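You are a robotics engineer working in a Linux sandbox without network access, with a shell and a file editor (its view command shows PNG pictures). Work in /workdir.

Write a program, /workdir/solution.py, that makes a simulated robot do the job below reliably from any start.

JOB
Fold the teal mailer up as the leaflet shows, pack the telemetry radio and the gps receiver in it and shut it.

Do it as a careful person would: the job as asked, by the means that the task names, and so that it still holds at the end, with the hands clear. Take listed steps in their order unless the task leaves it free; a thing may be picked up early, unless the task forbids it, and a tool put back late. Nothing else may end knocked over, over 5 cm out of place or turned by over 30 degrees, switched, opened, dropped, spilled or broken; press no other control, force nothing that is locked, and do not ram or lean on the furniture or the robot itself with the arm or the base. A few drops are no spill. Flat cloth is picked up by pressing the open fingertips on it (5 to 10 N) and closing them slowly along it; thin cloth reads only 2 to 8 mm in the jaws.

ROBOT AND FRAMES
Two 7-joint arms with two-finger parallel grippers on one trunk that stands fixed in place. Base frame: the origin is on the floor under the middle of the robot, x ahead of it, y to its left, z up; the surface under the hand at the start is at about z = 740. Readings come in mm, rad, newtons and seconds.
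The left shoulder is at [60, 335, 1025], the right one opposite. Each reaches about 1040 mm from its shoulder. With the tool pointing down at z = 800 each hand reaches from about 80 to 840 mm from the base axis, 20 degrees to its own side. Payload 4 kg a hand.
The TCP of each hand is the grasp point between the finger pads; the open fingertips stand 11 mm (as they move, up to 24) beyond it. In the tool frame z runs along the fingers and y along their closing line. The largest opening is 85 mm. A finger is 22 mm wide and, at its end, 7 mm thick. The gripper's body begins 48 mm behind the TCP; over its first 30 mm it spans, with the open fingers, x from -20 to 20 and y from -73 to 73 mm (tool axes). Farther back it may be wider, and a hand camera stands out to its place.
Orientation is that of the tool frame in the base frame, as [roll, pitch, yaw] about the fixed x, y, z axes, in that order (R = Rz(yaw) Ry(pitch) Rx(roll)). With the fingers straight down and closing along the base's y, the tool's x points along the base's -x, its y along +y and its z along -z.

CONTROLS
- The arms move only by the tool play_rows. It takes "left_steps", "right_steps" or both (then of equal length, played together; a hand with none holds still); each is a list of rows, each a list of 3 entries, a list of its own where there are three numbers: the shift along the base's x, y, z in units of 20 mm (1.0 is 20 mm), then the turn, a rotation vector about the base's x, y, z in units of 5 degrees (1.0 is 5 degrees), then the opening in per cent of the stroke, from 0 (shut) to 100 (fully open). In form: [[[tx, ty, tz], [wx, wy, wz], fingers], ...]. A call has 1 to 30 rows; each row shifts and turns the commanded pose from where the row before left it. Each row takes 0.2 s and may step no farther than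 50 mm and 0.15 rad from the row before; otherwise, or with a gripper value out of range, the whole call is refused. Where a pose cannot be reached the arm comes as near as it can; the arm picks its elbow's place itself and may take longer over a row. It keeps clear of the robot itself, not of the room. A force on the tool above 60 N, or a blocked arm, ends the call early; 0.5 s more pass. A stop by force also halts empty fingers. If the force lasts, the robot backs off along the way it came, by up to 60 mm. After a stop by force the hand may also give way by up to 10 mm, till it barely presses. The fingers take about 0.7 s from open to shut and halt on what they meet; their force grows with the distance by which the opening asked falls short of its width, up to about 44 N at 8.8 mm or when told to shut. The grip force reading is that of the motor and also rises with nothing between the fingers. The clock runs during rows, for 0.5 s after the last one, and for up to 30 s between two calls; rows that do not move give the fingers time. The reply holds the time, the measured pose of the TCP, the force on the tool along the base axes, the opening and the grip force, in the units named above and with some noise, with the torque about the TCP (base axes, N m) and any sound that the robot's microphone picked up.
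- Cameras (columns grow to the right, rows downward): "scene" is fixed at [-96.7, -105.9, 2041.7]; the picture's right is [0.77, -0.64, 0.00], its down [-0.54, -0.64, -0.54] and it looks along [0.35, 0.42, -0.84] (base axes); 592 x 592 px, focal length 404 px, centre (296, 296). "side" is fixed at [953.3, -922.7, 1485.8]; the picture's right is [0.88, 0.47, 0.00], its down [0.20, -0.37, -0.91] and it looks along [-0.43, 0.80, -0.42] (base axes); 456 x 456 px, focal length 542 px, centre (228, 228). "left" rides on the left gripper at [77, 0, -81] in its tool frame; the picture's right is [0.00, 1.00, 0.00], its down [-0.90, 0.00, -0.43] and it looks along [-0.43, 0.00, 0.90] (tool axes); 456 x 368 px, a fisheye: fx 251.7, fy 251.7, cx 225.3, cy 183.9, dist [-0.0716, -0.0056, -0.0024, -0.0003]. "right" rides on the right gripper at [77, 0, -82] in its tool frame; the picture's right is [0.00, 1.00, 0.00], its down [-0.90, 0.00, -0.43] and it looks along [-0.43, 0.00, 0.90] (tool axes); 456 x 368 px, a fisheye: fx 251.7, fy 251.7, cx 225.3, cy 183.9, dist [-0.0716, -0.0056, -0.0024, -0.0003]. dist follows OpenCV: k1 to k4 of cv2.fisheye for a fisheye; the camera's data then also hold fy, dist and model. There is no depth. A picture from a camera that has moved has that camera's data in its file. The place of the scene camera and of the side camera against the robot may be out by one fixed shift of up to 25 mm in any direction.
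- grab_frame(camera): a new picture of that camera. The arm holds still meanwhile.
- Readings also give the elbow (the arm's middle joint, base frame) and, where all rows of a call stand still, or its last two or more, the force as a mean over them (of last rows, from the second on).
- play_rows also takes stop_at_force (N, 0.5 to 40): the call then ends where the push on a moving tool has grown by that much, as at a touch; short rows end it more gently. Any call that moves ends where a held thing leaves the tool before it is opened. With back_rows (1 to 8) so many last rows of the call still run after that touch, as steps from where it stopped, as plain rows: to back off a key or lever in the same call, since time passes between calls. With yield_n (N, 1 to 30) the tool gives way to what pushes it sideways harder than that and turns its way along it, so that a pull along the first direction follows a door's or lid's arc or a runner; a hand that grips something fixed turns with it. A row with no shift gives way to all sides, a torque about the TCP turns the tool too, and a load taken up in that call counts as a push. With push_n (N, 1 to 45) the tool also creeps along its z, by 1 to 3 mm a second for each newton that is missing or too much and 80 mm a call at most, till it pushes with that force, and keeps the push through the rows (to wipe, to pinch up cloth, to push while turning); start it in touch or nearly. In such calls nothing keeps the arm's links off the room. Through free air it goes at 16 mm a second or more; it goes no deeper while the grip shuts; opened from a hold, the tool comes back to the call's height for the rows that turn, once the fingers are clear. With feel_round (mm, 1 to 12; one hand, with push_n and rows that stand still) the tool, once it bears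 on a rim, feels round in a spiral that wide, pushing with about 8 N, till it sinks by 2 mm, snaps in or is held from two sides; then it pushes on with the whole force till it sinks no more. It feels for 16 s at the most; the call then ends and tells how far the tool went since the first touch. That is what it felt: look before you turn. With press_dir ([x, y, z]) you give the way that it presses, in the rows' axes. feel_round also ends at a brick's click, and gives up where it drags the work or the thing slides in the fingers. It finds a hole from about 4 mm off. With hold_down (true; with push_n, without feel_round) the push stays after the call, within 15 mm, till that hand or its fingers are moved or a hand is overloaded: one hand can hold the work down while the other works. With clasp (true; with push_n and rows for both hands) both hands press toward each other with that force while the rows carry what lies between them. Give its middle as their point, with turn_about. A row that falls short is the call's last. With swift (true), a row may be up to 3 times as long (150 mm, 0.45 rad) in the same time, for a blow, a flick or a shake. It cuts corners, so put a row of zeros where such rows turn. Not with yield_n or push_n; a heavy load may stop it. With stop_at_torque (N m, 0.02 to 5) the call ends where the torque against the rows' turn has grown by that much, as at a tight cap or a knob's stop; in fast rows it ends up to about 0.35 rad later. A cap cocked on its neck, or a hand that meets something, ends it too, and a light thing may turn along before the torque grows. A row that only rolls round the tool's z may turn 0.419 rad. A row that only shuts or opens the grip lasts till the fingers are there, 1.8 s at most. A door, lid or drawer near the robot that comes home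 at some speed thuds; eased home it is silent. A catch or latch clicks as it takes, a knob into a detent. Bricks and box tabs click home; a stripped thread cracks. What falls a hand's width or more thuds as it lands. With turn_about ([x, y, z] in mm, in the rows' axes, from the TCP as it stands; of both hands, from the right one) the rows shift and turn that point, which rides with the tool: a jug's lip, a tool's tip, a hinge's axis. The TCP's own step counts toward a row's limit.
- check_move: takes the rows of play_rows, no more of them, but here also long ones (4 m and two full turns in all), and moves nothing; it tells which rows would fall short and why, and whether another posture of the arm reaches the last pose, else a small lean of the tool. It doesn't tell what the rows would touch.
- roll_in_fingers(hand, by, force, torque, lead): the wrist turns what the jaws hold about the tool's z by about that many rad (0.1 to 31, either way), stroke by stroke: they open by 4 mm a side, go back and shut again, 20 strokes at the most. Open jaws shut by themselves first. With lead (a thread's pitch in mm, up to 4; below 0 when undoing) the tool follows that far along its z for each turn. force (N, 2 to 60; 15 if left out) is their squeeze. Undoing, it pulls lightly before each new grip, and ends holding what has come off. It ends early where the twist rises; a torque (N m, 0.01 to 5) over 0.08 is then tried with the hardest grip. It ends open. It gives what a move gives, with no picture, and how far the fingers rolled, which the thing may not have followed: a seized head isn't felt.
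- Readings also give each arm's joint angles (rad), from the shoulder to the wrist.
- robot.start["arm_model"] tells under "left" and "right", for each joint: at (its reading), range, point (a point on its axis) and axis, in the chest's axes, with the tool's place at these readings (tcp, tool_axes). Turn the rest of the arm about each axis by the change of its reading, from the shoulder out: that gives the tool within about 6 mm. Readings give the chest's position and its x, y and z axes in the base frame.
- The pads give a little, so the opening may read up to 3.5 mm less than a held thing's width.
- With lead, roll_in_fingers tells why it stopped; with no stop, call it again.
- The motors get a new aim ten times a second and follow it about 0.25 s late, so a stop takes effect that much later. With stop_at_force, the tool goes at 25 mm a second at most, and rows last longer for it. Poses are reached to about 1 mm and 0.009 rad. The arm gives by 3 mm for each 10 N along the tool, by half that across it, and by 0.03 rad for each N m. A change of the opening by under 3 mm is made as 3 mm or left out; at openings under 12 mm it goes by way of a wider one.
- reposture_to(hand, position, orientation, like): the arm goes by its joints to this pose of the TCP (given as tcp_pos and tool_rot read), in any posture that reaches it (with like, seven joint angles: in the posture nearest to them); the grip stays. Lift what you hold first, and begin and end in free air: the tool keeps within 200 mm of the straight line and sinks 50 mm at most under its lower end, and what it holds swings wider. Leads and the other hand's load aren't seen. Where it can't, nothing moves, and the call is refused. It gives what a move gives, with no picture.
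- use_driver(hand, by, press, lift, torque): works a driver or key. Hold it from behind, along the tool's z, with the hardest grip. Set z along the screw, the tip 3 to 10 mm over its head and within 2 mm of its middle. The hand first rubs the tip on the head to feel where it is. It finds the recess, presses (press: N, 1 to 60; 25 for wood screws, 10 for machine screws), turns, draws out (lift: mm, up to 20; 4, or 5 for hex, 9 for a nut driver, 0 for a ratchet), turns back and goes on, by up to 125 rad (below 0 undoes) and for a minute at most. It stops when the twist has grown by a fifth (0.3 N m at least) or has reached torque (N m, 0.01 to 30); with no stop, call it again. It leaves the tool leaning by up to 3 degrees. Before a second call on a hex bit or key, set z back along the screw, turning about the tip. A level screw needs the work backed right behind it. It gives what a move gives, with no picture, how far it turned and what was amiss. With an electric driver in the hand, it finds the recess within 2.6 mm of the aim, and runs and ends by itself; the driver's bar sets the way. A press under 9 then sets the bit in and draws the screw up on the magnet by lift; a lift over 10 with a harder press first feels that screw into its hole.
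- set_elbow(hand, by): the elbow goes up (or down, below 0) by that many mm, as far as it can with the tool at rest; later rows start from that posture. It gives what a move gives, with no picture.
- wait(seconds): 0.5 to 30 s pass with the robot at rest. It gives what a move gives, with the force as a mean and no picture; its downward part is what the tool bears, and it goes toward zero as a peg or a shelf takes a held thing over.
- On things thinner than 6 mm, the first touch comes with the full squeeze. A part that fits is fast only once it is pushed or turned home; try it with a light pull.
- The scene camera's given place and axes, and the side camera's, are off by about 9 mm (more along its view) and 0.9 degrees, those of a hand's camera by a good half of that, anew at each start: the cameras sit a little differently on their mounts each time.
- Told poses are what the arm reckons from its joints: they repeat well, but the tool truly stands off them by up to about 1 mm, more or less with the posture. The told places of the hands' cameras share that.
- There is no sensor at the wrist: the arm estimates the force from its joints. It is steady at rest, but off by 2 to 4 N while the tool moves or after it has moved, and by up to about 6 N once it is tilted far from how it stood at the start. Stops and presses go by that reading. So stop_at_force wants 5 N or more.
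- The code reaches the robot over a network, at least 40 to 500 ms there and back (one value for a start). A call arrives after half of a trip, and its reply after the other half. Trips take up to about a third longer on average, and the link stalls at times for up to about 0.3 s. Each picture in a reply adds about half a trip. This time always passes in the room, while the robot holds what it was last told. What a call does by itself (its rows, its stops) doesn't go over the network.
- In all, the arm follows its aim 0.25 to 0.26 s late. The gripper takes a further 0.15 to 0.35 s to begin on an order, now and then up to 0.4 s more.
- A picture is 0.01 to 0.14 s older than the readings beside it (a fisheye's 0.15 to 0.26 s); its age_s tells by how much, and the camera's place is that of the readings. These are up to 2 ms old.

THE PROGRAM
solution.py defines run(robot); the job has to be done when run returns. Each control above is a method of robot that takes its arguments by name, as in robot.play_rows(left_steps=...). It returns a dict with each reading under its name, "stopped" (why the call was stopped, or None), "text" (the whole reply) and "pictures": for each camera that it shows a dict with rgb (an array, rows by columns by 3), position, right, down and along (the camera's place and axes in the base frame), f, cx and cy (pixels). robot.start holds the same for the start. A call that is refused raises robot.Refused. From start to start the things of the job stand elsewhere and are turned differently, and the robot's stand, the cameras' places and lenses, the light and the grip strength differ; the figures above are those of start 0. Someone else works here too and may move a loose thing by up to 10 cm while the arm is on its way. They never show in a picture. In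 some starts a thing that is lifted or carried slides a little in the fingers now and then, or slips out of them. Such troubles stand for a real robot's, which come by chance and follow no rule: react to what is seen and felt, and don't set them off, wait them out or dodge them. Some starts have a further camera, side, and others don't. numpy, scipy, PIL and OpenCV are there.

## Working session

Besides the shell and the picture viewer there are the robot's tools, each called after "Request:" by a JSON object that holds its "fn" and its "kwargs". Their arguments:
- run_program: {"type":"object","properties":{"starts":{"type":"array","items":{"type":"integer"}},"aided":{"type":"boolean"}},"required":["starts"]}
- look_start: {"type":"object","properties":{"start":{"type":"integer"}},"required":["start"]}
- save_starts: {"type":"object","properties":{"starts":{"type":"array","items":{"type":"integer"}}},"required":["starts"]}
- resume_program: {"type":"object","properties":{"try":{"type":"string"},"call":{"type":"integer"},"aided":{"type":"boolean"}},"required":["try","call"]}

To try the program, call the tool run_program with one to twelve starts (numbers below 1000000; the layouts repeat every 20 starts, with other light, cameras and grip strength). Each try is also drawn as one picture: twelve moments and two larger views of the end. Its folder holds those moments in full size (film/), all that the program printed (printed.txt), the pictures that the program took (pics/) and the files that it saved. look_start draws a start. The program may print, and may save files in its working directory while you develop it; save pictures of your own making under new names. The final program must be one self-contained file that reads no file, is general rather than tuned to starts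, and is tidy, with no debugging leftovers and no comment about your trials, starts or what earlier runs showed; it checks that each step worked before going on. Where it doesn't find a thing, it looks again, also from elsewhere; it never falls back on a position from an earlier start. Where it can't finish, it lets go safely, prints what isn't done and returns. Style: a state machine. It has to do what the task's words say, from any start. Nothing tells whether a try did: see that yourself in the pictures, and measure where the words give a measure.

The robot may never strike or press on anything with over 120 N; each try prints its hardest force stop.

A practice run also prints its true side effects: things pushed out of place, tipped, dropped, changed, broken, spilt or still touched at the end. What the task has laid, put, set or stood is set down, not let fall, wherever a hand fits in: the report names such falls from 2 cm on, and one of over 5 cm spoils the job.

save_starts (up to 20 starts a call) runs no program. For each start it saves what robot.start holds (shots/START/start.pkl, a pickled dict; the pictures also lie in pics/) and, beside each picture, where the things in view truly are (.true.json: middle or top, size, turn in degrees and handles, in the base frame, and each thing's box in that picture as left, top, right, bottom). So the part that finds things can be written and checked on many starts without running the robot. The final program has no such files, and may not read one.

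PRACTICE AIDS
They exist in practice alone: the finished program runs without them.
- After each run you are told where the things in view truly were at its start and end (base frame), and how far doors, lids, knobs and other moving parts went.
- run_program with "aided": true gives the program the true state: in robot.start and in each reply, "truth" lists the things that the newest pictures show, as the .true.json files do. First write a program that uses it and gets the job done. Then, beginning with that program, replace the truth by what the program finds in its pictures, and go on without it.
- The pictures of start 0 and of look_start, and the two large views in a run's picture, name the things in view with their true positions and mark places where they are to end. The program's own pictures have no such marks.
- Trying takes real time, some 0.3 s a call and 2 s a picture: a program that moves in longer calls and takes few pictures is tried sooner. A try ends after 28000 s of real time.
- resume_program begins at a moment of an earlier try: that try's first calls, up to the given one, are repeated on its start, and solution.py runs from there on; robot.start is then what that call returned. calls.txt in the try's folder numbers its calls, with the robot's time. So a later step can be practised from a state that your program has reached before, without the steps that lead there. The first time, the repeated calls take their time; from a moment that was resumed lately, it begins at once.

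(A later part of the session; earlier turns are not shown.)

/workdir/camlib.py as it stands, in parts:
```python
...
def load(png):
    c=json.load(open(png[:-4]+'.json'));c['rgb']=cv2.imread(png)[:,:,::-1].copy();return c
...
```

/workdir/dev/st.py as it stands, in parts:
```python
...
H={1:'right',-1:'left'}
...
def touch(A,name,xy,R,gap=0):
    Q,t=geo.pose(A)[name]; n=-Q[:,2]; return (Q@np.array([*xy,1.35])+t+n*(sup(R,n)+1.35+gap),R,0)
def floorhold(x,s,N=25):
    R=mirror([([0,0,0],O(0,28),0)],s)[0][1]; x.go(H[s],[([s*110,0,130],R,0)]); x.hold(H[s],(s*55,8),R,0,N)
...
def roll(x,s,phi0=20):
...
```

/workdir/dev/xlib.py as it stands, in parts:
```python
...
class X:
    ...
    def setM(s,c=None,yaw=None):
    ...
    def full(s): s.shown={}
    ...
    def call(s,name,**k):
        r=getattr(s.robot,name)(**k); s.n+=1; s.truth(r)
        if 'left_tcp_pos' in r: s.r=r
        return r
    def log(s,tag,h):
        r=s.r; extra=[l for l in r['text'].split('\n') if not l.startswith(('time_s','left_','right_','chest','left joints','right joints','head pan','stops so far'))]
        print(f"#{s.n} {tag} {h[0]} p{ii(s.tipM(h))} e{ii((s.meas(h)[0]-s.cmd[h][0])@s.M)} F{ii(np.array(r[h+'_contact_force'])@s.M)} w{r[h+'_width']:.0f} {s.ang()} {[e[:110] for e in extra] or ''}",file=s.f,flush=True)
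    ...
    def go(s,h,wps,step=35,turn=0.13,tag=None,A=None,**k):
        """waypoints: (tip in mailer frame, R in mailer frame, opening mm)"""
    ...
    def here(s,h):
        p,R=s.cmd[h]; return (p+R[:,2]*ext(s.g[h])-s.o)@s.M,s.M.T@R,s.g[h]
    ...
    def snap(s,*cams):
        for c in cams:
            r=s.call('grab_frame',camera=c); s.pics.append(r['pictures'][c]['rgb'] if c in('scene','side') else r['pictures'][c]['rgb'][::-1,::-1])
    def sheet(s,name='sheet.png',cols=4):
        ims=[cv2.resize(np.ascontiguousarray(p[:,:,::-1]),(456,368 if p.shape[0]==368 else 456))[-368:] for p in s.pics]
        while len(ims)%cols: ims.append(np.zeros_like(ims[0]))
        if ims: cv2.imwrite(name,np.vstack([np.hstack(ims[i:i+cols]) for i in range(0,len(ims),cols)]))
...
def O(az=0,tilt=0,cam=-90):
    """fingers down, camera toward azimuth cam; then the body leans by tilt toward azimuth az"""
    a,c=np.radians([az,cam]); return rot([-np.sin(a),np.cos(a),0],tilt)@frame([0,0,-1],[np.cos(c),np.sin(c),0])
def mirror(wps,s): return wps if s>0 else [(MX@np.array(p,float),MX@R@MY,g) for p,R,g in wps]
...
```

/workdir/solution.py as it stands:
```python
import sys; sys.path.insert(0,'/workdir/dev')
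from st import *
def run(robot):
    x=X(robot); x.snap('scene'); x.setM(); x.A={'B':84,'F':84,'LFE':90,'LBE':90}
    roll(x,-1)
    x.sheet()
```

View /workdir/runs/016_start5/sheet.png

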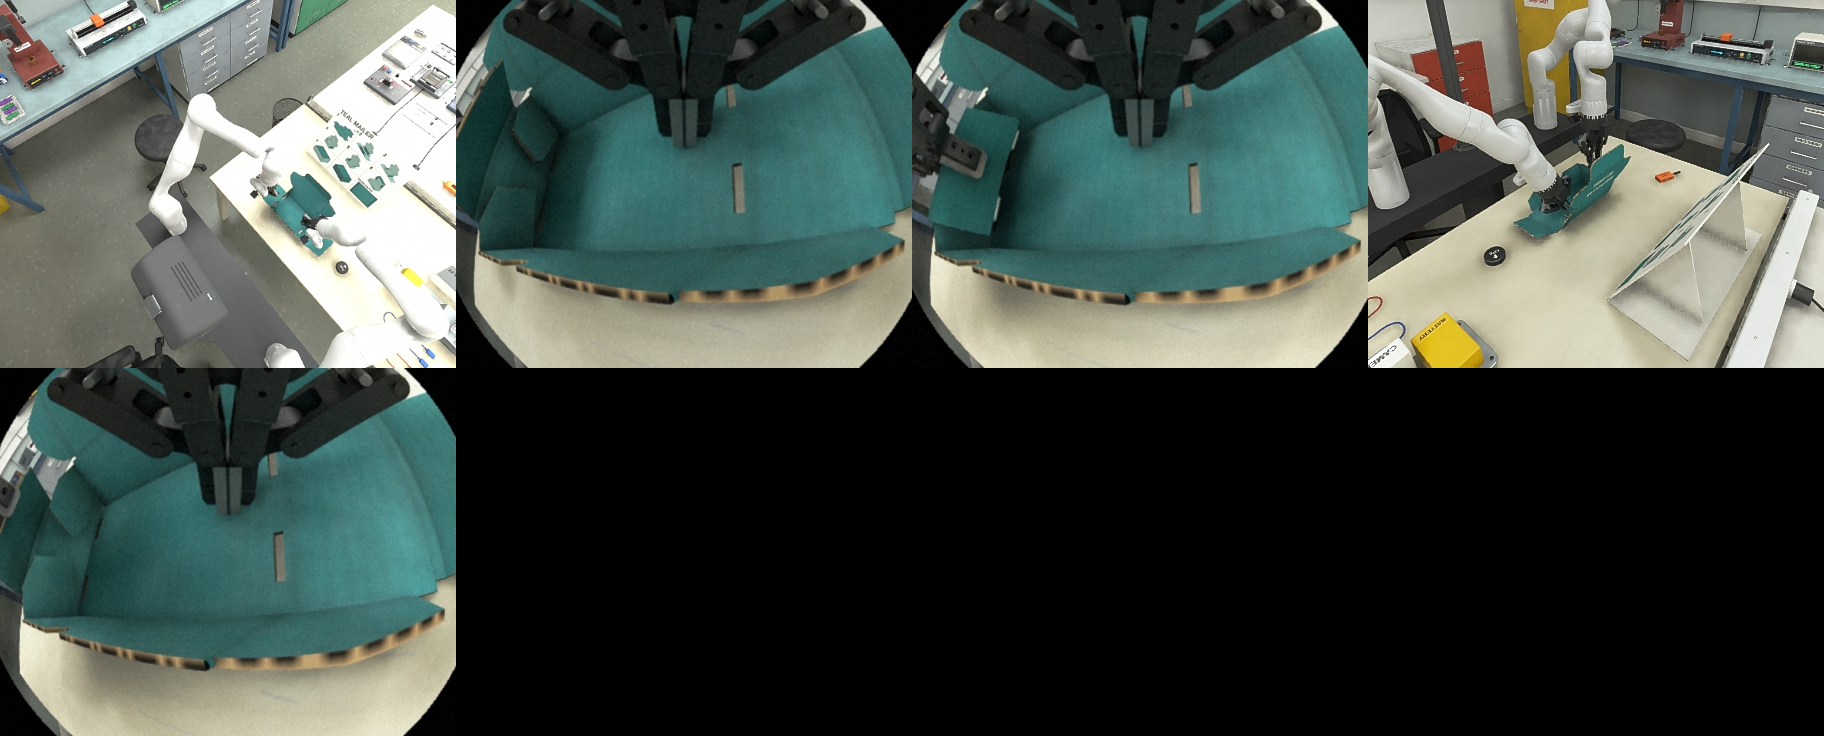

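```bash
cd /workdir; cat ll; cat dryf; cat runs/016_start5/log.txt | cut -c1-200; echo; cat runs/015_start5/log.txt | cut -c1-170 | tail -50; cat runs/015_start5/solution.py; cat dev/dry.py
```

```text
#!/bin/bash
cut -c1-${2:-200} $(ls -d /workdir/runs/* | tail -${1:-1} | head -1)/log.txt
#!/bin/bash
cd /workdir; python3 dev/dry.py $1 | awk '{o=""; for(i=1;i<=NF;i++) if($i !~ /:pad|:back/) o=o" "$i; if (o ~ /:|HAND .* (-|[0-9]$|1[0-9]$)|UNRE|lim/) print o}'
#3 sw l p(-168,0,72) e(-1,0,0) F(-1,0,-2) w0 B=68 F=71 LBE=92 LFE=98 LI=41 LO=24 LT=12 RBE=-6 RI=20 |d1,0,0 y-0 t0 
#4 up l p(-132,0,81) e(-1,0,0) F(-1,-1,1) w73 LI=34 LO=70 LT=8 |d1,0,0 y-0 t0 
#5 in l p(-73,0,60) e(-1,0,0) F(-1,0,0) w68 LBE=106 LFE=109 LO=96 LT=9 |d1,0,0 y-0 t0 
#7 down l p(-69,1,53) e(-1,1,1) F(-1,0,2) w55 LI=65 LT=14 |d1,0,0 y-0 t0 
#8 down l p(-70,0,41) e(0,0,1) F(1,0,1) w42 LBE=102 LFE=103 LI=107 LO=94 LT=11 |d1,0,0 y-0 t0 
#9 down l p(-73,0,37) e(3,0,6) F(3,-3,10) w30 LBE=90 LFE=90 LI=122 LO=90 LT=15 |d1,0,0 y-0 t0 
#10 down l p(-74,0,36) e(5,0,8) F(5,-3,13) w28 LI=118 LT=24 |d1,0,0 y-0 t0 
#11 down l p(-74,0,35) e(7,0,11) F(6,-4,20) w28 LI=115 LT=28 |d1,0,0 y-0 t0 
#13 squeeze l p(-75,0,36) e(9,0,13) F(9,-4,21) w28 LI=114 LT=31 |d1,0,0 y-0 t0 
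#14 open l p(-76,1,34) e(9,1,12) F(9,-3,18) w32 LI=112 |d1,0,0 y-0 t0 
#15 free l p(-86,0,93) e(-1,0,1) F(0,-1,1) w30 LBE=87 LFE=88 LI=66 LO=51 LT=14 |d-3,0,0 y-0 t0 
#17 rest l p(-86,0,93) e(-1,0,1) F(0,-1,1) w30 B=68 F=71 LBE=87 LFE=88 LI=66 LO=51 LT=14 RBE=-6 |d-3,0,0 y-0 t0 

#23 sw l p(44,271,25) e(-1,2,2) F(-1,3,0) w0 LID=4 T=32 |d-0,-1,1 y0 t0 
#24 sw l p(45,254,73) e(0,0,1) F(-1,1,0) w0 B=10 LID=10 |d-0,-1,1 y0 t0 
#25 sw l p(46,203,141) e(1,0,1) F(0,3,0) w0 B=30 LID=15 T=34 |d-0,-1,1 y0 t0 
#26 sw l p(46,85,190) e(1,-1,0) F(1,1,1) w0 B=70 LID=13 T=30 |d-0,-1,1 y0 t0 
#27 over l p(45,28,42) e(0,0,1) F(0,0,4) w0 B=134 LID=2 T=20 |d-0,-1,1 y0 t0 
#28 press l p(46,24,37) e(0,6,7) F(-3,8,12) w0 B=140 LBE=-6 RBE=-6 |d-0,-1,1 y0 t0 
#29 held l p(46,21,34) e(0,3,3) F(-1,5,7) w0 B=145 LBE=-20 RBE=-20 |d-0,-1,1 y0 t0 
#30 back l p(45,123,178) e(1,-1,0) F(0,0,0) w0 B=84 LBE=-6 RBE=-6 |d-0,-1,1 y0 t0 
#32 STOP None r p(141,-24,40) e(0,-1,-9) F(2,1,2) w43  |d-0,-1,1 y0 t0 ['stopped in row 2 (right hand): the held thing left the tool; the commanded pose is now the measur
#35 hold r p(0,-16,4) e(0,0,0) F(3,-2,10) w86  |d-0,-1,0 y0 t0 
#36 drag r p(72,55,4) e(0,0,0) F(-2,-2,8) w86 B=79 |d59,68,0 y2 t0 
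#44 hold r p(55,8,3) e(0,0,0) F(7,-6,30) w0  |d-0,0,0 y0 t0 
#46 edge l p(-14,-117,0) e(0,-7,1) F(-2,-12,3) w70  |d-1,7,-0 y-1 t0 
#47 lift l p(-15,-106,34) e(-1,-7,0) F(-2,-11,2) w70 F=34 |d-1,8,-0 y-1 t0 
#48 off l p(-13,-128,105) e(1,0,1) F(-1,-1,0) w70 F=11 |d-1,8,-0 y-1 t0 
#50 sw l p(-34,-82,43) e(1,-2,1) F(-1,-4,-1) w0 F=62 |d-1,8,-0 y-1 t0 
#51 over l p(-33,-31,43) e(2,0,2) F(2,-4,0) w0 F=121 |d-1,8,-0 y-1 t0 
#52 press l p(-33,-18,33) e(2,-1,4) F(1,-6,5) w0 F=140 LFE=-8 RFE=-8 |d-1,8,-0 y-1 t0 
#53 held l p(-33,-17,32) e(2,-1,4) F(2,-4,4) w0 F=141 LFE=-13 RFE=-13 |d-1,8,-0 y-1 t0 
#54 back l p(-94,-110,121) e(1,0,1) F(0,-2,-1) w0 F=82 LFE=-1 RFE=-1 |d-1,8,-0 y-1 t0 
#60 hold l p(101,0,7) e(0,0,0) F(-8,-6,31) w0  |d0,-0,1 y0 t0 
#62 edge r p(222,0,0) e(11,0,1) F(16,-1,4) w0  |d1,1,1 y0 t0 
#63 lift r p(200,0,46) e(6,0,5) F(12,-2,10) w0 RI=48 RT=5 |d1,1,1 y0 t0 
#64 off r p(223,1,111) e(0,1,0) F(0,0,0) w0 RI=20 RT=0 |d1,1,1 y0 t0 
#72 hold r p(-100,1,6) e(0,0,0) F(12,-6,32) w0  |d-0,0,1 y0 t0 
#74 edge l p(-222,0,0) e(-11,0,1) F(-15,0,5) w0  |d0,0,1 y1 t0 
#75 lift l p(-195,0,40) e(-1,0,-1) F(0,0,1) w0 LI=45 LT=15 |d0,1,1 y1 t0 
#76 off l p(-224,0,111) e(0,0,0) F(0,1,-1) w0 LI=18 LT=0 |d0,1,1 y1 t0 
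#83 hold r p(55,8,3) e(0,0,0) F(7,-6,24) w0  |d0,1,0 y0 t0 
#85 be l p(-113,37,23) e(-1,1,0) F(-1,2,-1) w0 B=84 LBE=54 |d0,0,0 y0 t0 
#86 be l p(-79,26,26) e(-1,1,1) F(-1,0,1) w0 B=80 LBE=114 |d0,0,0 y0 t0 
#87 be l p(-56,42,22) e(0,0,0) F(-1,0,-1) w0 B=69 LBE=161 |d-1,0,0 y0 t0 
#89 beoff l p(-172,16,94) e(0,0,1) F(2,0,-1) w0 B=68 LBE=92 |d-1,0,0 y0 t0 
#91 fe l p(-114,-36,26) e(-2,0,0) F(-2,-2,-1) w0 F=93 LFE=50 |d-1,3,0 y-2 t0 
#92 fe l p(-80,-23,28) e(0,0,0) F(1,2,0) w0 F=81 LFE=129 |d-1,4,0 y-2 t0 
#93 fe l p(-56,-37,26) e(0,1,0) F(0,0,-1) w0 F=71 LFE=168 |d-1,4,0 y-2 t0 
#95 feoff l p(-142,-46,106) e(0,0,0) F(-1,-2,-2) w0 LFE=98 |d-1,4,0 y-2 t0 
#97 ears l p(-140,-54,106) e(0,0,0) F(-1,-2,-2) w0 B=68 F=71 LFE=98 LI=18 RBE=-6 RI=20 |d0,0,0 y-0 t0 
#99 sw l p(-200,0,23) e(0,0,0) F(0,-1,-1) w0 LBE=92 LI=32 LO=4 LT=6 |d1,0,0 y-0 t0 
#100 sw l p(-166,0,73) e(0,0,0) F(-1,-1,-2) w0 LI=36 LO=30 LT=9 |d1,0,0 y-0 t0 
#101 up l p(-88,0,94) e(-1,0,3) F(-3,-2,6) w41 LI=30 LO=73 LT=8 |d1,0,0 y-0 t0 
#102 in l p(-73,1,77) e(0,1,5) F(-2,-1,8) w66 LI=44 LT=14 |d1,0,0 y-0 t0 
#104 down l p(-66,0,53) e(0,0,2) F(0,-1,3) w60 LI=79 LO=70 |d1,0,0 y-0 t0 
#105 down l p(-70,0,35) e(2,0,5) F(2,0,7) w46 LBE=89 LFE=96 LI=100 LO=65 LT=11 |d1,0,0 y-0 t0 
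#106 down l p(-77,1,31) e(2,1,5) F(0,-2,8) w47 LBE=80 LO=60 |d1,0,0 y-0 t0 
#107 down l p(-80,1,29) e(3,1,4) F(3,1,6) w46 LBE=75 LI=102 LO=58 |d1,0,0 y-0 t0 
#109 squeeze l p(-81,1,29) e(3,1,4) F(3,0,6) w46  |d1,0,0 y-0 t0 
#110 STOP free l p(-85,1,87) e(0,1,-5) F(1,0,0) w32 B=69 LI=61 LO=38 LT=1 |d1,0,0 y-0 t0 ['stopped in row 6 (left hand): the held thing left the tool; the commanded pose 
#110 free l p(-85,1,87) e(0,0,0) F(1,0,0) w32  |d1,0,0 y-0 t0 ['stopped in row 6 (left hand): the held thing left the tool; the commanded pose is now the measured one']
#112 rest l p(-85,1,87) e(0,0,0) F(1,0,0) w32 B=69 F=71 LBE=74 LFE=96 LI=60 LO=38 RBE=-6 |d1,0,0 y-0 t0 ['stopped in row 6 (left hand): the held thing left the tool; the 
import sys; sys.path.insert(0,'/workdir/dev')
from st import *
def run(robot):
    x=X(robot); x.setM()
    park(x,-1); drag(x,(410,80))
    tuckpry(x); x.snap('left'); x.setM()
    backswing(x); drag(x,(490,0))
    front(x); x.snap('scene'); x.setM()
    sidepry(x,1); x.snap('scene'); x.setM(); sidepry(x,-1); x.snap('scene'); x.setM()
    floorhold(x,1); ears(x,-1); x.snap('side','left'); x.setM(); x.full(); x.log('ears','left')
    roll(x,-1)
    x.sheet()
"""dry run of an experiment: reach and clearances at the waypoints"""
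import sys,json,glob,importlib.util; sys.path.insert(0,'/workdir/dev')
import xlib; from geo import *
class Dry(xlib.X):
    def __init__(s,robot):
        s.r=pickle.load(open('/workdir/shots/5/start.pkl','rb')); s.arm={h:Arm(s.r,h) for h in('left','right')}; s.q={h:a.q0 for h,a in s.arm.items()}
        s.cmd={h:s.meas(h) for h in s.arm}; s.g={h:85 for h in s.arm}; s.A={}; s.ims=[]; s.f=sys.stdout; s.on=len(sys.argv)<2; s.T={}; s.last={}; Dry.me=s
    def setM(s,*a,**k): s.o=np.array([*getattr(s,'x0',(480,0)),740.]); s.M=rot([0,0,1],-90)
    def H(s,h): p,R=s.cmd[h]; return place((p+R[:,2]*ext(s.g[h])-s.o)@s.M,s.M.T@R,s.g[h])
    def go(s,h,wps,step=35,turn=0.13,tag=None,A=None,**k):
        if tag and len(sys.argv)>1 and tag.startswith(sys.argv[1]): s.on=True
        for i,(p,R,g) in enumerate(wps):
            R=s.M@R; p=s.W(p)-R[:,2]*ext(g); p0,R0=s.cmd[h]; w=Rot.from_matrix(R@R0.T).as_rotvec(); n=int(max(np.linalg.norm(p-p0)/50,np.linalg.norm(w)/.2))+1; err=0
            for t in np.arange(1,n+1)/n: s.q[h],e=s.arm[h].ik(p0+t*(p-p0),Rot.from_rotvec(w*t).as_matrix()@R0,s.q[h]); err=max(err,e)
            s.cmd[h]=(p,R); s.g[h]=g
            if A: s.A.update(A[i] if isinstance(A,list) else A)
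            o='left' if h=='right' else 'right'; rp=report(s.H(h),s.A,s.H(o),6)
            if float(rp.split()[-1])>25: rp=rp[:rp.index('HAND')]
            m=np.minimum(s.q[h]-s.arm[h].rng[:,0],s.arm[h].rng[:,1]-s.q[h])
            if err>1e-3: rp+=f' UNREACH {err:.3f} q{np.round(s.q[h],1)}'
            elif m.min()<0.15: rp+=f' j{m.argmin()+1}lim'
            if tag in('hold','edge','lift') : rp=' '.join(w for w in rp.split() if ':pad' not in w)
            if rp and s.on: print(f'{tag or ""} {h[0]}{i} {np.round(wps[i][0])} {rp}')
        if tag and s.on: s.ims.append(draw(s.A,[s.H('left'),s.H('right')],size=300)); cv2.putText(s.ims[-1],tag,(5,290),0,.5,(0,0,0))
        return {'stopped':None}
    def sync(s,h): pass
    def snap(s,*a): pass
    def log(s,*a): pass
    def call(s,*a,**k): return {'stopped':None}
    def sheet(s,*a,**k): pass
    def now(s,n): return s.A.get(n,0)
xlib.X=Dry
sp=importlib.util.spec_from_file_location('sol','/workdir/solution.py'); m=importlib.util.module_from_spec(sp); sp.loader.exec_module(m); m.run(None)
ims=Dry.me.ims[:15]
while len(ims)%5: ims.append(ims[0]*0)
if ims: cv2.imwrite('/workdir/v/a.png',np.vstack([np.hstack(ims[i:i+5]) for i in range(0,len(ims),5)]))
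```

```bash
cd /workdir; python -c "
import pickle,cv2,numpy as np
S=pickle.load(open('runs/002_start0/snaps.pkl','rb'))
print(type(S),len(S)); 
for s in S[:3]: print(type(s), s.keys() if isinstance(s,dict) else len(s))
"; ls v; python -c "
import json;d=json.load(open('/workdir/shots/5/pics/000_scene.true.json'));
t=d['things'] if isinstance(d,dict) else d
for x in t:
    if 'mailer' in x['name']: print(x)
" | cut -c1-420
```

```text
<class 'list'> 15
<class 'tuple'> 3
<class 'tuple'> 3
<class 'tuple'> 3
a.png
b.png
h0.png
scenes0.png
scenes1.png
{'name': 'teal mailer', 'centre': [502.0, 51.0, 741.0], 'size': [176.0, 108.0, 3.0], 'yaw': -88.0, 'tilt': 0, 'foot_top_z': [740.0, 743.0], 'box': [345, 359, 401, 414]}
{'name': 'teal mailer inside', 'top': [506.0, 51.0, 743.0], 'size': [132.0, 81.0], 'yaw': -88.0}
{'name': 'teal mailer left inner wall', 'centre': [495.0, 234.0, 741.0], 'handles': [[494.0, 255.0, 741.0]], 'moves': 'turns', 'axis': [1.0, 0.04, 0.0], 'pivot': [496.0, 205.0, 741.0], 'now': 0.0, 'shut_open': [90.0, 0.0], 'box': [323, 338, 352, 365]}
{'name': 'teal mailer left wall top', 'centre': [496.0, 202.0, 741.0], 'moves': 'turns', 'axis': [1.0, 0.04, 0.0], 'pivot': [496.0, 198.0, 741.0], 'now': 0.0, 'shut_open': [90.0, 0.0], 'box': [333, 348, 353, 366]}
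{'name': 'teal mailer left outer wall', 'centre': [498.0, 169.0, 741.0], 'moves': 'turns', 'axis': [1.0, 0.04, 0.0], 'pivot': [499.0, 139.0, 741.0], 'now': -0.0, 'shut_open': [90.0, 0.0], 'box': [334, 348, 365, 378]}
{'name': 'teal mailer left back ear', 'centre': [580.0, 163.0, 741.0], 'handles': [[575.0, 181.0, 741.0]], 'moves': 'turns', 'axis': [1.0, 0.04, 0.0], 'pivot': [583.0, 139.0, 741.0], 'now': 0.0, 'shut_open': [90.0, 0.0], 'box': [357, 344, 375, 359]}
{'name': 'teal mailer left front ear', 'centre': [416.0, 156.0, 741.0], 'handles': [[419.0, 175.0, 741.0]], 'moves': 'turns', 'axis': [1.0, 0.04, 0.0], 'pivot': [415.0, 132.0, 741.0], 'now': -0.0, 'shut_open': [90.0, 0.0], 'box': [328, 370, 345, 389]}
{'name': 'teal mailer left lid wing', 'centre': [664.0, 156.0, 741.0], 'handles': [[674.0, 177.0, 741.0]], 'moves': 'turns', 'axis': [1.0, 0.04, 0.0], 'pivot': [663.0, 134.0, 741.0], 'now': 0.0, 'shut_open': [90.0, 0.0], 'box': [375, 330, 394, 351]}
{'name': 'teal mailer right inner wall', 'centre': [509.0, -132.0, 741.0], 'handles': [[510.0, -153.0, 741.0]], 'moves': 'turns', 'axis': [-1.0, -0.04, 0.0], 'pivot': [508.0, -103.0, 741.0], 'now': 0.0, 'shut_open': [90.0, 0.0], 'box': [396, 408, 427, 440]}
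{'name': 'teal mailer back wall', 'centre': [586.0, 54.0, 741.0], 'moves': 'turns', 'axis': [0.04, -1.0, 0.0], 'pivot': [556.0, 53.0, 741.0], 'now': -0.0, 'shut_open': [90.0, 0.0], 'box': [366, 350, 411, 393]}
{'name': 'teal mailer front wall', 'centre': [419.0, 48.0, 741.0], 'moves': 'turns', 'axis': [-0.04, 1.0, 0.0], 'pivot': [448.0, 49.0, 741.0], 'now': 0.0, 'shut_open': [90.0, 0.0], 'box': [335, 379, 381, 425]}
{'name': 'teal mailer right wall top', 'centre': [508.0, -100.0, 741.0], 'moves': 'turns', 'axis': [-1.0, -0.04, 0.0], 'pivot': [508.0, -96.0, 741.0], 'now': 0.0, 'shut_open': [90.0, 0.0], 'box': [395, 406, 415, 427]}
{'name': 'teal mailer right outer wall', 'centre': [507.0, -67.0, 741.0], 'moves': 'turns', 'axis': [-1.0, -0.04, 0.0], 'pivot': [506.0, -37.0, 741.0], 'now': -0.0, 'shut_open': [90.0, 0.0], 'box': [381, 393, 414, 427]}
{'name': 'teal mailer lid', 'centre': [668.0, 57.0, 741.0], 'moves': 'turns', 'axis': [0.04, -1.0, 0.0], 'pivot': [615.0, 55.0, 741.0], 'now': -0.0, 'shut_open': [90.0, 0.0], 'box': [378, 334, 427, 380]}
```

```bash
cd /workdir; python -c "
import pickle,cv2,numpy as np
S=pickle.load(open('runs/002_start0/snaps.pkl','rb'))
for s in S[:1]: print([type(a) for a in s], s[0] if isinstance(s[0],str) else '')
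ims=[]
for s in S[:6]:
    p=[a for a in s if isinstance(a,dict) and 'rgb' in a]
    p=p[0] if p else [a['pictures'] for a in s if isinstance(a,dict) and 'pictures' in a][0]
    ims.append(p['rgb'][::-1,::-1,::-1])
cv2.imwrite('v/a.png',cv2.resize(np.vstack([np.hstack(ims[:3]),np.hstack(ims[3:])]),None,fx=1.3,fy=1.3))
"
```

```text
[<class 'dict'>, <class 'numpy.ndarray'>, <class 'numpy.ndarray'>] 
```

View /workdir/v/a.png

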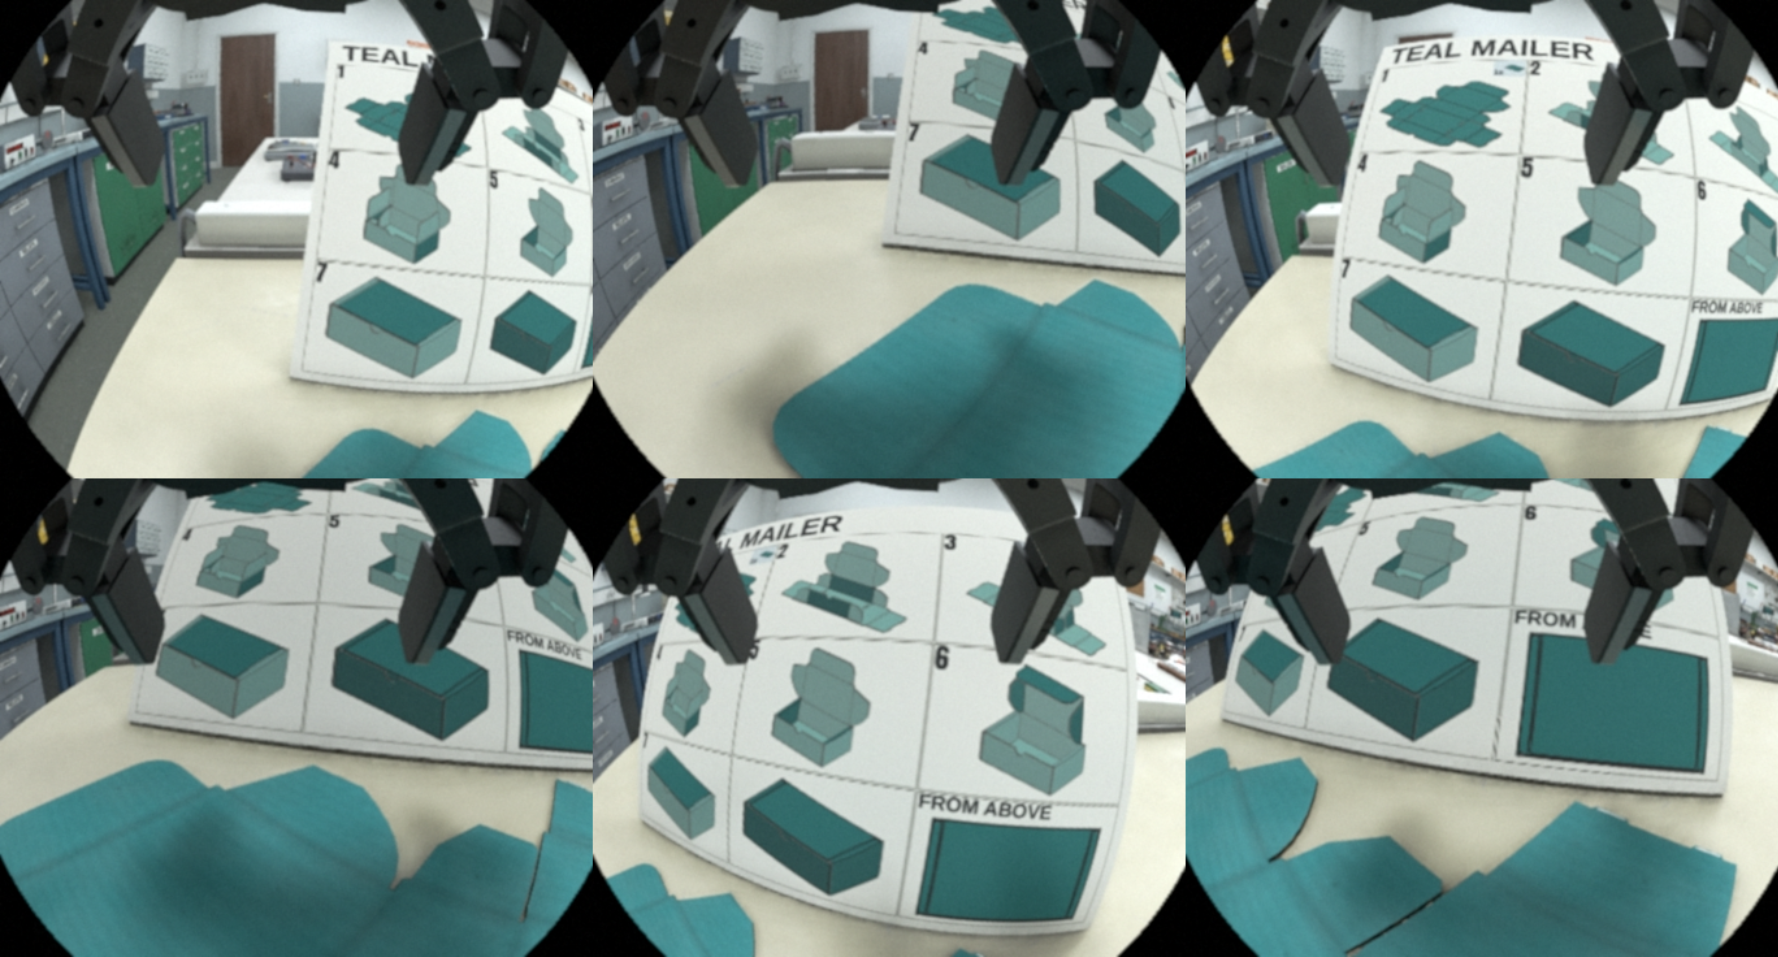

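```bash
cd /workdir; cat >> dev/st.py <<'EOF'
def upright(x,s,top=96):
    h=H[s]; R=O(10,52)
    def bw(b,X=72,gap=0): return touch({'B':b},'B',(X,54+32),R,gap)
    p=bw(62,gap=8)[0]
    x.go(h,mirror([(p+[100,-50,70],R,0),(p+[50,0,15],R,0),(p,R,0)],s),A={'B':68,'F':70,'LFE':95,'LBE':92})
    l=(68,80,top); x.go(h,mirror([bw(b) for b in l],s),step=8,tag='bw',A=[{'B':min(b,92)} for b in l])
    x.call('wait',seconds=3); x.log('held',h)
    p=bw(76)[0]
    x.go(h,mirror([(p,R,0),(p+[45,0,10],R,0),(p+[90,-60,80],O(0,30),0)],s),step=20,tag='bwoff',A={'B':84})
    R=O(0,8)
    def fw(b,gap=0): return touch({'F':b},'F',(55,-54-42),R,gap)
    p=fw(62,8)[0]
    x.go(h,mirror([(p+[20,0,80],R,0),(p,R,0)],s))
    l=(68,80,top); x.go(h,mirror([fw(b) for b in l],s),step=8,tag='fw',A=[{'F':min(b,92)} for b in l])
    x.call('wait',seconds=3); x.log('held',h)
    p=fw(76)[0]
    x.go(h,mirror([(p,R,0),(p+[20,0,80],R,0)],s),step=20,tag='fwoff',A={'F':84})
EOF
cat > solution.py <<'EOF'
import sys; sys.path.insert(0,'/workdir/dev')
from st import *
def run(robot):
    x=X(robot); x.snap('scene'); x.setM(); x.A={'B':84,'F':84,'LFE':90,'LBE':90}
    upright(x,-1)
    roll(x,-1)
    x.sheet()
EOF
./dryf
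```

```text
 l0 [-172. 38. 89.] j7lim
 l1 [-122. 88. 34.] j7lim
 l2 [-72. 88. 19.] LW:drv-8.7
 bw l0 [-72. 79. 26.] LW:out--7.8
 bw l1 [-72. 72. 31.] LW:palm-5.3
 bw l2 [-72. 64. 35.] LW:in--2.1
 bwoff l0 [-72. 75. 29.] LW:in-0.2
```

```bash
cd /workdir; python - <<'EOF'
s=open('dev/st.py').read()
i=s.index('def upright')
s=s[:i]+'''def upright(x,s,top=96):
    h=H[s]; R=O()
    def bw(b,gap=0): return touch({'B':b},'LID',(45,54+152),R,gap)
    p=bw(62,gap=10)[0]
    x.go(h,mirror([([200,0,200],R,0),([190,150,240],R,0),(p+[0,10,70],R,0),(p,R,0)],s),A={'B':68,'F':70,'LFE':95,'LBE':92,'T':19})
    l=(68,80,90,top+6); x.go(h,mirror([bw(b) for b in l],s),step=12,tag='bw',A=[{'B':min(b,92),'LID':max(0,b-92)} for b in l])
    x.call('wait',seconds=3); x.log('held',h)
    p=bw(76)[0]
    x.go(h,mirror([(p,R,0),(p+[0,0,80],R,0),([190,80,230],R,0),([190,-70,150],R,0)],s),step=25,tag='bwoff',A={'B':84,'LID':3})
    R=O(0,8)
    def fw(b,gap=0): return touch({'F':b},'F',(55,-54-42),R,gap)
    p=fw(62,8)[0]
    x.go(h,mirror([(p+[20,0,80],R,0),(p,R,0)],s))
    l=(68,80,top); x.go(h,mirror([fw(b) for b in l],s),step=8,tag='fw',A=[{'F':min(b,92)} for b in l])
    x.call('wait',seconds=3); x.log('held',h)
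    p=fw(76)[0]
    x.go(h,mirror([(p,R,0),(p+[20,0,80],R,0)],s),step=20,tag='fwoff',A={'F':84})
'''
open('dev/st.py','w').write(s)
EOF
cat > solution.py <<'EOF'
import sys; sys.path.insert(0,'/workdir/dev')
from st import *
def run(robot):
    x=X(robot); x.snap('scene'); x.setM(); x.A={'B':84,'F':84,'LFE':90,'LBE':90}
    if 'Dry' in str(type(x)): floorhold(x,1)
    upright(x,-1)
    roll(x,-1)
    x.sheet()
EOF
./dryf
```

```text
 l3 [-45. 144. 126.] T:palm4.6
 bw l0 [-45. 122. 138.] T:out--7.6
 bw l1 [-45. 92. 149.] T:in--5.8
```

```bash
cd /workdir; sed -i "s/touch({'B':b},'LID',(45,54+152),R,gap)/touch({'B':b,'T':15},'T',(45,54+180),R,gap)/" dev/st.py; ./dryf
```

```text
 bw l0 [-45. 129. 168.] T:kn--2.3
```

Request:
{"fn": "resume_program", "kwargs": {"try": "runs/015_start5", "call": 95, "aided": true}}

```text
start 5: the program ran to its end; ended at 255 s after 26 calls; force stops 0; side effects: spares mailer is still touched; picture: runs/017_start5/film.png
truly, at the start (base frame, mm): teal mailer middle [502.0, 51.0, 741.0], turned -88.0 degrees; telemetry radio middle [673.0, 293.0, 748.0], turned 66.0 degrees; teal mailer inside top [506.0, 51.0, 743.0], turned -88.0 degrees; gps receiver middle [495.0, -283.0, 748.0], turned -111.0 degrees; teal mailer left inner wall middle [495.0, 234.0, 741.0], turned to 0.0 degrees (shut 90.0, open 0.0); teal mailer left wall top middle [496.0, 202.0, 741.0], turned to 0.0 degrees (shut 90.0, open 0.0); teal mailer left outer wall middle [498.0, 169.0, 741.0], turned to -0.0 degrees (shut 90.0, open 0.0); teal mailer left back ear middle [580.0, 163.0, 741.0], turned to 0.0 degrees (shut 90.0, open 0.0); teal mailer left front ear middle [416.0, 156.0, 741.0], turned to -0.0 degrees (shut 90.0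, open 0.0); teal mailer left lid wing middle [664.0, 156.0, 741.0], turned to 0.0 degrees (shut 90.0, open 0.0); teal mailer right inner wall middle [509.0, -132.0, 741.0], turned to 0.0 degrees (shut 90.0, open 0.0); teal mailer back wall middle [586.0, 54.0, 741.0], turned to -0.0 degrees (shut 90.0, open 0.0); teal mailer front wall middle [419.0, 48.0, 741.0], turned to 0.0 degrees (shut 90.0, open 0.0); teal mailer right wall top middle [508.0, -100.0, 741.0], turned to 0.0 degrees (shut 90.0, open 0.0); teal mailer right outer wall middle [507.0, -67.0, 741.0], turned to -0.0 degrees (shut 90.0, open 0.0); teal mailer lid middle [668.0, 57.0, 741.0], turned to -0.0 degrees (shut 90.0, open 0.0)
truly, at the end (base frame, mm): teal mailer middle [503.0, 18.0, 741.0], turned -91.0 degrees; telemetry radio middle [673.0, 293.0, 748.0], turned 66.0 degrees; teal mailer inside top [507.0, 18.0, 743.0], turned -91.0 degrees; gps receiver middle [495.0, -283.0, 748.0], turned -111.0 degrees; teal mailer left inner wall middle [505.0, 118.0, 807.0], turned to 74.4 degrees (shut 90.0, open 0.0); teal mailer right outer wall middle [500.0, -100.0, 742.0], turned to 0.0 degrees (shut 90.0, open 0.0); teal mailer left lid wing middle [569.0, 115.0, 853.0], turned to 0.1 degrees (shut 90.0, open 0.0); teal mailer right back ear middle [560.0, -92.0, 769.0], turned to -6.4 degrees (shut 90.0, open 0.0); teal mailer left wall top middle [506.0, 143.0, 791.0], turned to 27.5 degrees (shut 90.0, open 0.0); teal mailer right front ear middle [443.0, -90.0, 769.0], turned to -0.8 degrees (shut 90.0, open 0.0); teal mailer back wall middle [560.0, 17.0, 771.0], turned to 84.0 degrees (shut 90.0, open 0.0); teal mailer right wall top middle [500.0, -133.0, 742.0], turned to 0.1 degrees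 (shut 90.0, open 0.0); teal mailer left front ear middle [471.0, 104.0, 772.0], turned to 87.5 degrees (shut 90.0, open 0.0); teal mailer left back ear middle [538.0, 102.0, 772.0], turned to 89.2 degrees (shut 90.0, open 0.0); teal mailer left outer wall middle [505.0, 125.0, 765.0], turned to 51.5 degrees (shut 90.0, open 0.0); teal mailer front wall middle [445.0, 19.0, 770.0], turned to 82.5 degrees (shut 90.0, open 0.0)
truly, parts that move: teal mailer left inner wall turns from 90 (shut) to 0 (open) degrees: 0 at the start, 0 to 135.3 on the way, 74.4 at the end; teal mailer left wall top turns from 90 (shut) to 0 (open) degrees: 0 at the start, 0 to 56 on the way, 27.5 at the end; teal mailer left outer wall turns from 90 (shut) to 0 (open) degrees: -0 at the start, -0 to 90.7 on the way, 51.5 at the end; teal mailer left back ear turns from 90 (shut) to 0 (open) degrees: 0 at the start, 0 to 93.3 on the way, 89.2 at the end; teal mailer left front ear turns from 90 (shut) to 0 (open) degrees: -0 at the start, -0 to 97.6 on the way, 87.5 at the end; teal mailer left lid wing turns from 90 (shut) to 0 (open) degrees: 0 at the start, 0 to 0.1 on the way, 0.1 at the end; teal mailer right inner wall turns from 90 (shut) to 0 (open) degrees: 0 at the start, 0 to 19.5 on the way, 19.5 at the end; teal mailer back wall turns from 90 (shut) to 0 (open) degrees: -0 at the start, -0 to 91.6 on the way, 84 at the end
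```

```bash
cd /workdir; ./ll
```

```text
#3 bw l p(-46,23,182) e(-1,1,1) F(-1,2,1) w0 B=91 F=71 LBE=92 LID=12 RBE=-6 RI=20 RW=-53 T=32 |d0,0,0 y-0 t0 
#4 held l p(-46,23,182) e(0,0,1) F(-1,2,2) w0  |d0,0,0 y-0 t0 
#5 bwoff l p(-190,-70,151) e(0,0,1) F(0,1,0) w0 B=84 LFE=98 LID=2 RW=-27 |d0,0,0 y-0 t0 
#7 fw l p(-56,-64,45) e(-1,-1,0) F(1,-4,-1) w0 F=93 |d-1,0,0 y-0 t0 
#8 held l p(-56,-63,45) e(-1,-1,0) F(0,-4,-1) w0  |d-1,0,0 y-0 t0 
#9 fwoff l p(-75,-75,120) e(0,1,1) F(1,0,-2) w0 F=82 |d-1,0,0 y-0 t0 
#11 sw l p(-167,0,73) e(0,0,1) F(0,1,-1) w0 LI=43 LO=22 LT=13 |d1,1,0 y-0 t0 
#12 up l p(-131,0,81) e(0,1,1) F(-1,0,1) w73 LI=49 LO=61 LT=11 |d1,1,0 y-0 t0 
#13 in l p(-72,0,60) e(-1,0,1) F(0,0,0) w68 LI=48 LO=89 |d1,1,0 y-0 t0 
#15 down l p(-69,0,52) e(-1,0,0) F(0,1,1) w55 LBE=93 LI=73 LO=91 LT=14 |d1,1,0 y-0 t0 
#16 down l p(-70,1,41) e(0,1,1) F(0,1,2) w42 LBE=92 LI=107 LT=12 |d1,1,0 y-0 t0 
#17 down l p(-76,0,31) e(1,0,1) F(1,-2,2) w28 LBE=90 LFE=90 LI=135 LT=10 |d1,1,0 y-0 t0 
#18 down l p(-77,0,29) e(2,1,2) F(2,-2,2) w23 LT=19 |d1,1,0 y-0 t0 
#20 down l p(-80,1,26) e(2,1,2) F(2,1,3) w17 LI=128 LT=37 |d0,1,0 y-0 t0 
#22 squeeze l p(-84,1,24) e(1,1,2) F(3,2,4) w10 LI=123 LT=56 |d0,1,0 y-0 t0 
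#23 open l p(-84,0,23) e(1,0,1) F(3,0,0) w30 LI=119 LT=44 |d0,1,0 y-0 t0 
#24 free l p(-84,0,91) e(1,0,-1) F(1,1,0) w30 LFE=88 LI=74 LO=52 LT=28 |d0,1,0 y-0 t0 
#26 rest l p(-84,0,91) e(1,0,-1) F(1,1,0) w30 B=84 F=82 LBE=89 LFE=88 LI=74 LO=52 LT=28 RBE=-6 |d0,1,0 y-0 t0 
```

```bash
cd /workdir; grep -n "" runs/017_start5/calls.txt | tail -12 | cut -c1-150; cat > solution.py <<'EOF'
import sys; sys.path.insert(0,'/workdir/dev')
from st import *
def run(robot):
    x=X(robot); x.snap('right'); x.setM(); h='left'; x.g[h]=0; x.g['right']=0
    p,R,g=x.here(h); x.full(); x.log('start',h)
    for d in (3,6,9,12):
        x.go(h,[(p+[0,0,-d],R,0)]*2,step=2,tag='down%d'%d)
    x.snap('right')
    p=p+[0,0,-12]
    x.go(h,[(p,O(),30)]*4,tag='open'); x.go(h,[(p+[0,0,80],O(),30)],tag='free'); x.snap('side','right','left'); x.full(); x.log('rest',h)
    x.sheet()
EOF
```

```text
110:110 240.9 s play_rows
111:111 242.3 s play_rows
112:112 243.5 s play_rows
113:113 244.8 s play_rows
114:114 246.1 s play_rows
115:115 247.6 s play_rows
116:116 247.7 s grab_frame
117:117 249.7 s play_rows
118:118 252.3 s play_rows
119:119 254.2 s play_rows
120:120 254.3 s grab_frame
121:121 254.4 s grab_frame
```

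Request:
{"fn": "resume_program", "kwargs": {"try": "runs/017_start5", "call": 117, "aided": true}}

```text
start 5: the program ran to its end; ended at 258 s after 11 calls; force stops 0; side effects: spares mailer is still touched; picture: runs/018_start5/film.png
truly, at the start (base frame, mm): teal mailer middle [502.0, 51.0, 741.0], turned -88.0 degrees; telemetry radio middle [673.0, 293.0, 748.0], turned 66.0 degrees; teal mailer inside top [506.0, 51.0, 743.0], turned -88.0 degrees; gps receiver middle [495.0, -283.0, 748.0], turned -111.0 degrees; teal mailer left inner wall middle [495.0, 234.0, 741.0], turned to 0.0 degrees (shut 90.0, open 0.0); teal mailer left wall top middle [496.0, 202.0, 741.0], turned to 0.0 degrees (shut 90.0, open 0.0); teal mailer left outer wall middle [498.0, 169.0, 741.0], turned to -0.0 degrees (shut 90.0, open 0.0); teal mailer left back ear middle [580.0, 163.0, 741.0], turned to 0.0 degrees (shut 90.0, open 0.0); teal mailer left front ear middle [416.0, 156.0, 741.0], turned to -0.0 degrees (shut 90.0, open 0.0); teal mailer left lid wing middle [664.0, 156.0, 741.0], turned to 0.0 degrees (shut 90.0, open 0.0); teal mailer right inner wall middle [509.0, -132.0, 741.0], turned to 0.0 degrees (shut 90.0, open 0.0); teal mailer back wall middle [586.0, 54.0, 741.0], turned to -0.0 degrees (shut 90.0, open 0.0); teal mailer front wall middle [419.0, 48.0, 741.0], turned to 0.0 degrees (shut 90.0, open 0.0); teal mailer right wall top middle [508.0, -100.0, 741.0], turned to 0.0 degrees (shut 90.0, open 0.0); teal mailer right outer wall middle [507.0, -67.0, 741.0], turned to -0.0 degrees (shut 90.0, open 0.0); teal mailer lid middle [668.0, 57.0, 741.0], turned to -0.0 degrees (shut 90.0, open 0.0)
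truly, at the end (base frame, mm): teal mailer middle [503.0, 18.0, 741.0], turned -91.0 degrees; telemetry radio middle [673.0, 293.0, 748.0], turned 66.0 degrees; teal mailer inside top [507.0, 18.0, 743.0], turned -91.0 degrees; gps receiver middle [495.0, -283.0, 748.0], turned -111.0 degrees; teal mailer left inner wall middle [505.0, 116.0, 805.0], turned to 74.4 degrees (shut 90.0, open 0.0); teal mailer right outer wall middle [501.0, -100.0, 742.0], turned to 0.0 degrees (shut 90.0, open 0.0); teal mailer right back ear middle [560.0, -92.0, 769.0], turned to -6.4 degrees (shut 90.0, open 0.0); teal mailer left lid wing middle [569.0, 115.0, 853.0], turned to 0.1 degrees (shut 90.0, open 0.0); teal mailer left wall top middle [505.0, 143.0, 791.0], turned to 32.7 degrees (shut 90.0, open 0.0); teal mailer right front ear middle [443.0, -89.0, 769.0], turned to -0.8 degrees (shut 90.0, open 0.0); teal mailer back wall middle [560.0, 17.0, 771.0], turned to 84.0 degrees (shut 90.0, open 0.0); teal mailer left front ear middle [470.0, 105.0, 772.0], turned to 87.6 degrees (shut 90.0, open 0.0); teal mailer right wall top middle [500.0, -133.0, 742.0], turned to 0.1 degrees (shut 90.0, open 0.0); teal mailer left back ear middle [538.0, 103.0, 772.0], turned to 89.2 degrees (shut 90.0, open 0.0); teal mailer left outer wall middle [505.0, 125.0, 765.0], turned to 51.7 degrees (shut 90.0, open 0.0); teal mailer front wall middle [445.0, 19.0, 770.0], turned to 82.5 degrees (shut 90.0, open 0.0)
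truly, parts that move: teal mailer left inner wall turns from 90 (shut) to 0 (open) degrees: 0 at the start, 0 to 135.3 on the way, 74.4 at the end; teal mailer left wall top turns from 90 (shut) to 0 (open) degrees: 0 at the start, 0 to 59.9 on the way, 32.7 at the end; teal mailer left outer wall turns from 90 (shut) to 0 (open) degrees: -0 at the start, -0 to 90.7 on the way, 51.7 at the end; teal mailer left back ear turns from 90 (shut) to 0 (open) degrees: 0 at the start, 0 to 93.3 on the way, 89.2 at the end; teal mailer left front ear turns from 90 (shut) to 0 (open) degrees: -0 at the start, -0 to 97.6 on the way, 87.6 at the end; teal mailer left lid wing turns from 90 (shut) to 0 (open) degrees: 0 at the start, 0 to 0.1 on the way, 0.1 at the end; teal mailer right inner wall turns from 90 (shut) to 0 (open) degrees: 0 at the start, 0 to 19.5 on the way, 19.5 at the end; teal mailer back wall turns from 90 (shut) to 0 (open) degrees: -0 at the start, -0 to 91.6 on the way, 84 at the end
```

```bash
cd /workdir; ./ll 1 300
```

```text
#1 start l p(-85,-1,23) e(0,0,0) F(3,2,4) w10 B=84 F=83 LBE=90 LFE=90 LI=123 LO=90 LT=56 RBE=-6 |d-0,-0,0 y0 t0 
#2 down3 l p(-85,-1,23) e(0,0,3) F(1,-1,9) w9 LI=121 LT=58 |d-0,-0,0 y0 t0 
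#3 down6 l p(-85,-1,23) e(0,0,6) F(0,-2,15) w9  |d-0,-0,0 y0 t0 
#4 down9 l p(-85,-1,23) e(0,0,9) F(-1,-3,21) w9  |d-0,-0,0 y0 t0 
#5 down12 l p(-85,-1,23) e(0,0,12) F(-2,-5,27) w9 LI=120 LT=60 |d-0,-0,0 y0 t0 
#7 open l p(-85,-2,11) e(0,-1,-1) F(2,0,-1) w30 LI=117 LT=50 |d-0,-0,0 y0 t0 
#8 free l p(-85,-2,91) e(0,-1,-1) F(0,1,-1) w30 LFE=88 LI=74 LO=52 LT=33 |d-0,-0,0 y0 t0 
#11 rest l p(-85,-2,91) e(0,-1,-1) F(0,1,-1) w30 B=84 F=82 LBE=89 LFE=88 LI=74 LO=52 LT=33 RBE=-6 |d-0,-0,0 y0 t0 
```

```bash
cd /workdir; cat > solution.py <<'EOF'
import sys; sys.path.insert(0,'/workdir/dev')
from st import *
def run(robot):
    x=X(robot); x.snap('right'); x.setM(); h='left'; x.g[h]=0; x.g['right']=0
    x.A={'B':84,'F':84,'LFE':90,'LBE':90,'LO':90,'LT':90,'LI':90}
    if 'Dry' in str(type(x)): floorhold(x,1)
    x.full(); x.log('start',h)
    x.go(h,[([-85,0,24],O(),14)]*3,tag='loose')
    R=O(-90,40)
    x.go(h,[([-85,25,32],R,14)],tag='lean')
    for z in (26,22,18,14,10):
        x.go(h,[([-85,25,z],R,14)]*2,step=2,tag='down%d'%z)
    x.snap('right')
    x.go(h,[([-85,25,10],R,0)]*4,tag='squeeze')
    x.go(h,[([-85,25,10],R,30)]*4,tag='open'); x.go(h,[([-85,0,100],O(-90,20),30)],tag='free'); x.snap('side','right','left'); x.full(); x.log('rest',h)
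    x.sheet()
EOF
./dryf
```

```text
 down22 l0 [-85 25 22] LFE:palm2.9
 down22 l1 [-85 25 22] LFE:palm2.9
 down18 l0 [-85 25 18] LFE:palm-1.1 LO:palm-0.8 LT:palm-0.7 LI:palm-0.7
 down18 l1 [-85 25 18] LFE:palm-1.1 LO:palm-0.8 LT:palm-0.7 LI:palm-0.7
 down14 l0 [-85 25 14] LFE:palm-3.7 LO:palm-3.4 LT:palm-3.8 LI:palm-3.8
 down14 l1 [-85 25 14] LFE:palm-3.7 LO:palm-3.4 LT:palm-3.8 LI:palm-3.8
 down10 l0 [-85 25 10] LFE:palm-6.3 LO:palm-6.2 LT:palm-6.8 LI:palm-6.8
 down10 l1 [-85 25 10] LFE:palm-6.3 LO:palm-6.2 LT:palm-6.8 LI:palm-6.8
 squeeze l0 [-85 25 10] LFE:palm-6.6 LO:palm-6.5 LT:palm-6.9 LI:palm-6.8
 squeeze l1 [-85 25 10] LFE:palm-6.6 LO:palm-6.5 LT:palm-6.9 LI:palm-6.8
 squeeze l2 [-85 25 10] LFE:palm-6.6 LO:palm-6.5 LT:palm-6.9 LI:palm-6.8
 squeeze l3 [-85 25 10] LFE:palm-6.6 LO:palm-6.5 LT:palm-6.9 LI:palm-6.8
 open l0 [-85 25 10] LFE:palm-7.0 LO:palm-7.0 LT:palm-7.0 LI:palm-6.8
 open l1 [-85 25 10] LFE:palm-7.0 LO:palm-7.0 LT:palm-7.0 LI:palm-6.8
 open l2 [-85 25 10] LFE:palm-7.0 LO:palm-7.0 LT:palm-7.0 LI:palm-6.8
 open l3 [-85 25 10] LFE:palm-7.0 LO:palm-7.0 LT:palm-7.0 LI:palm-6.8
```

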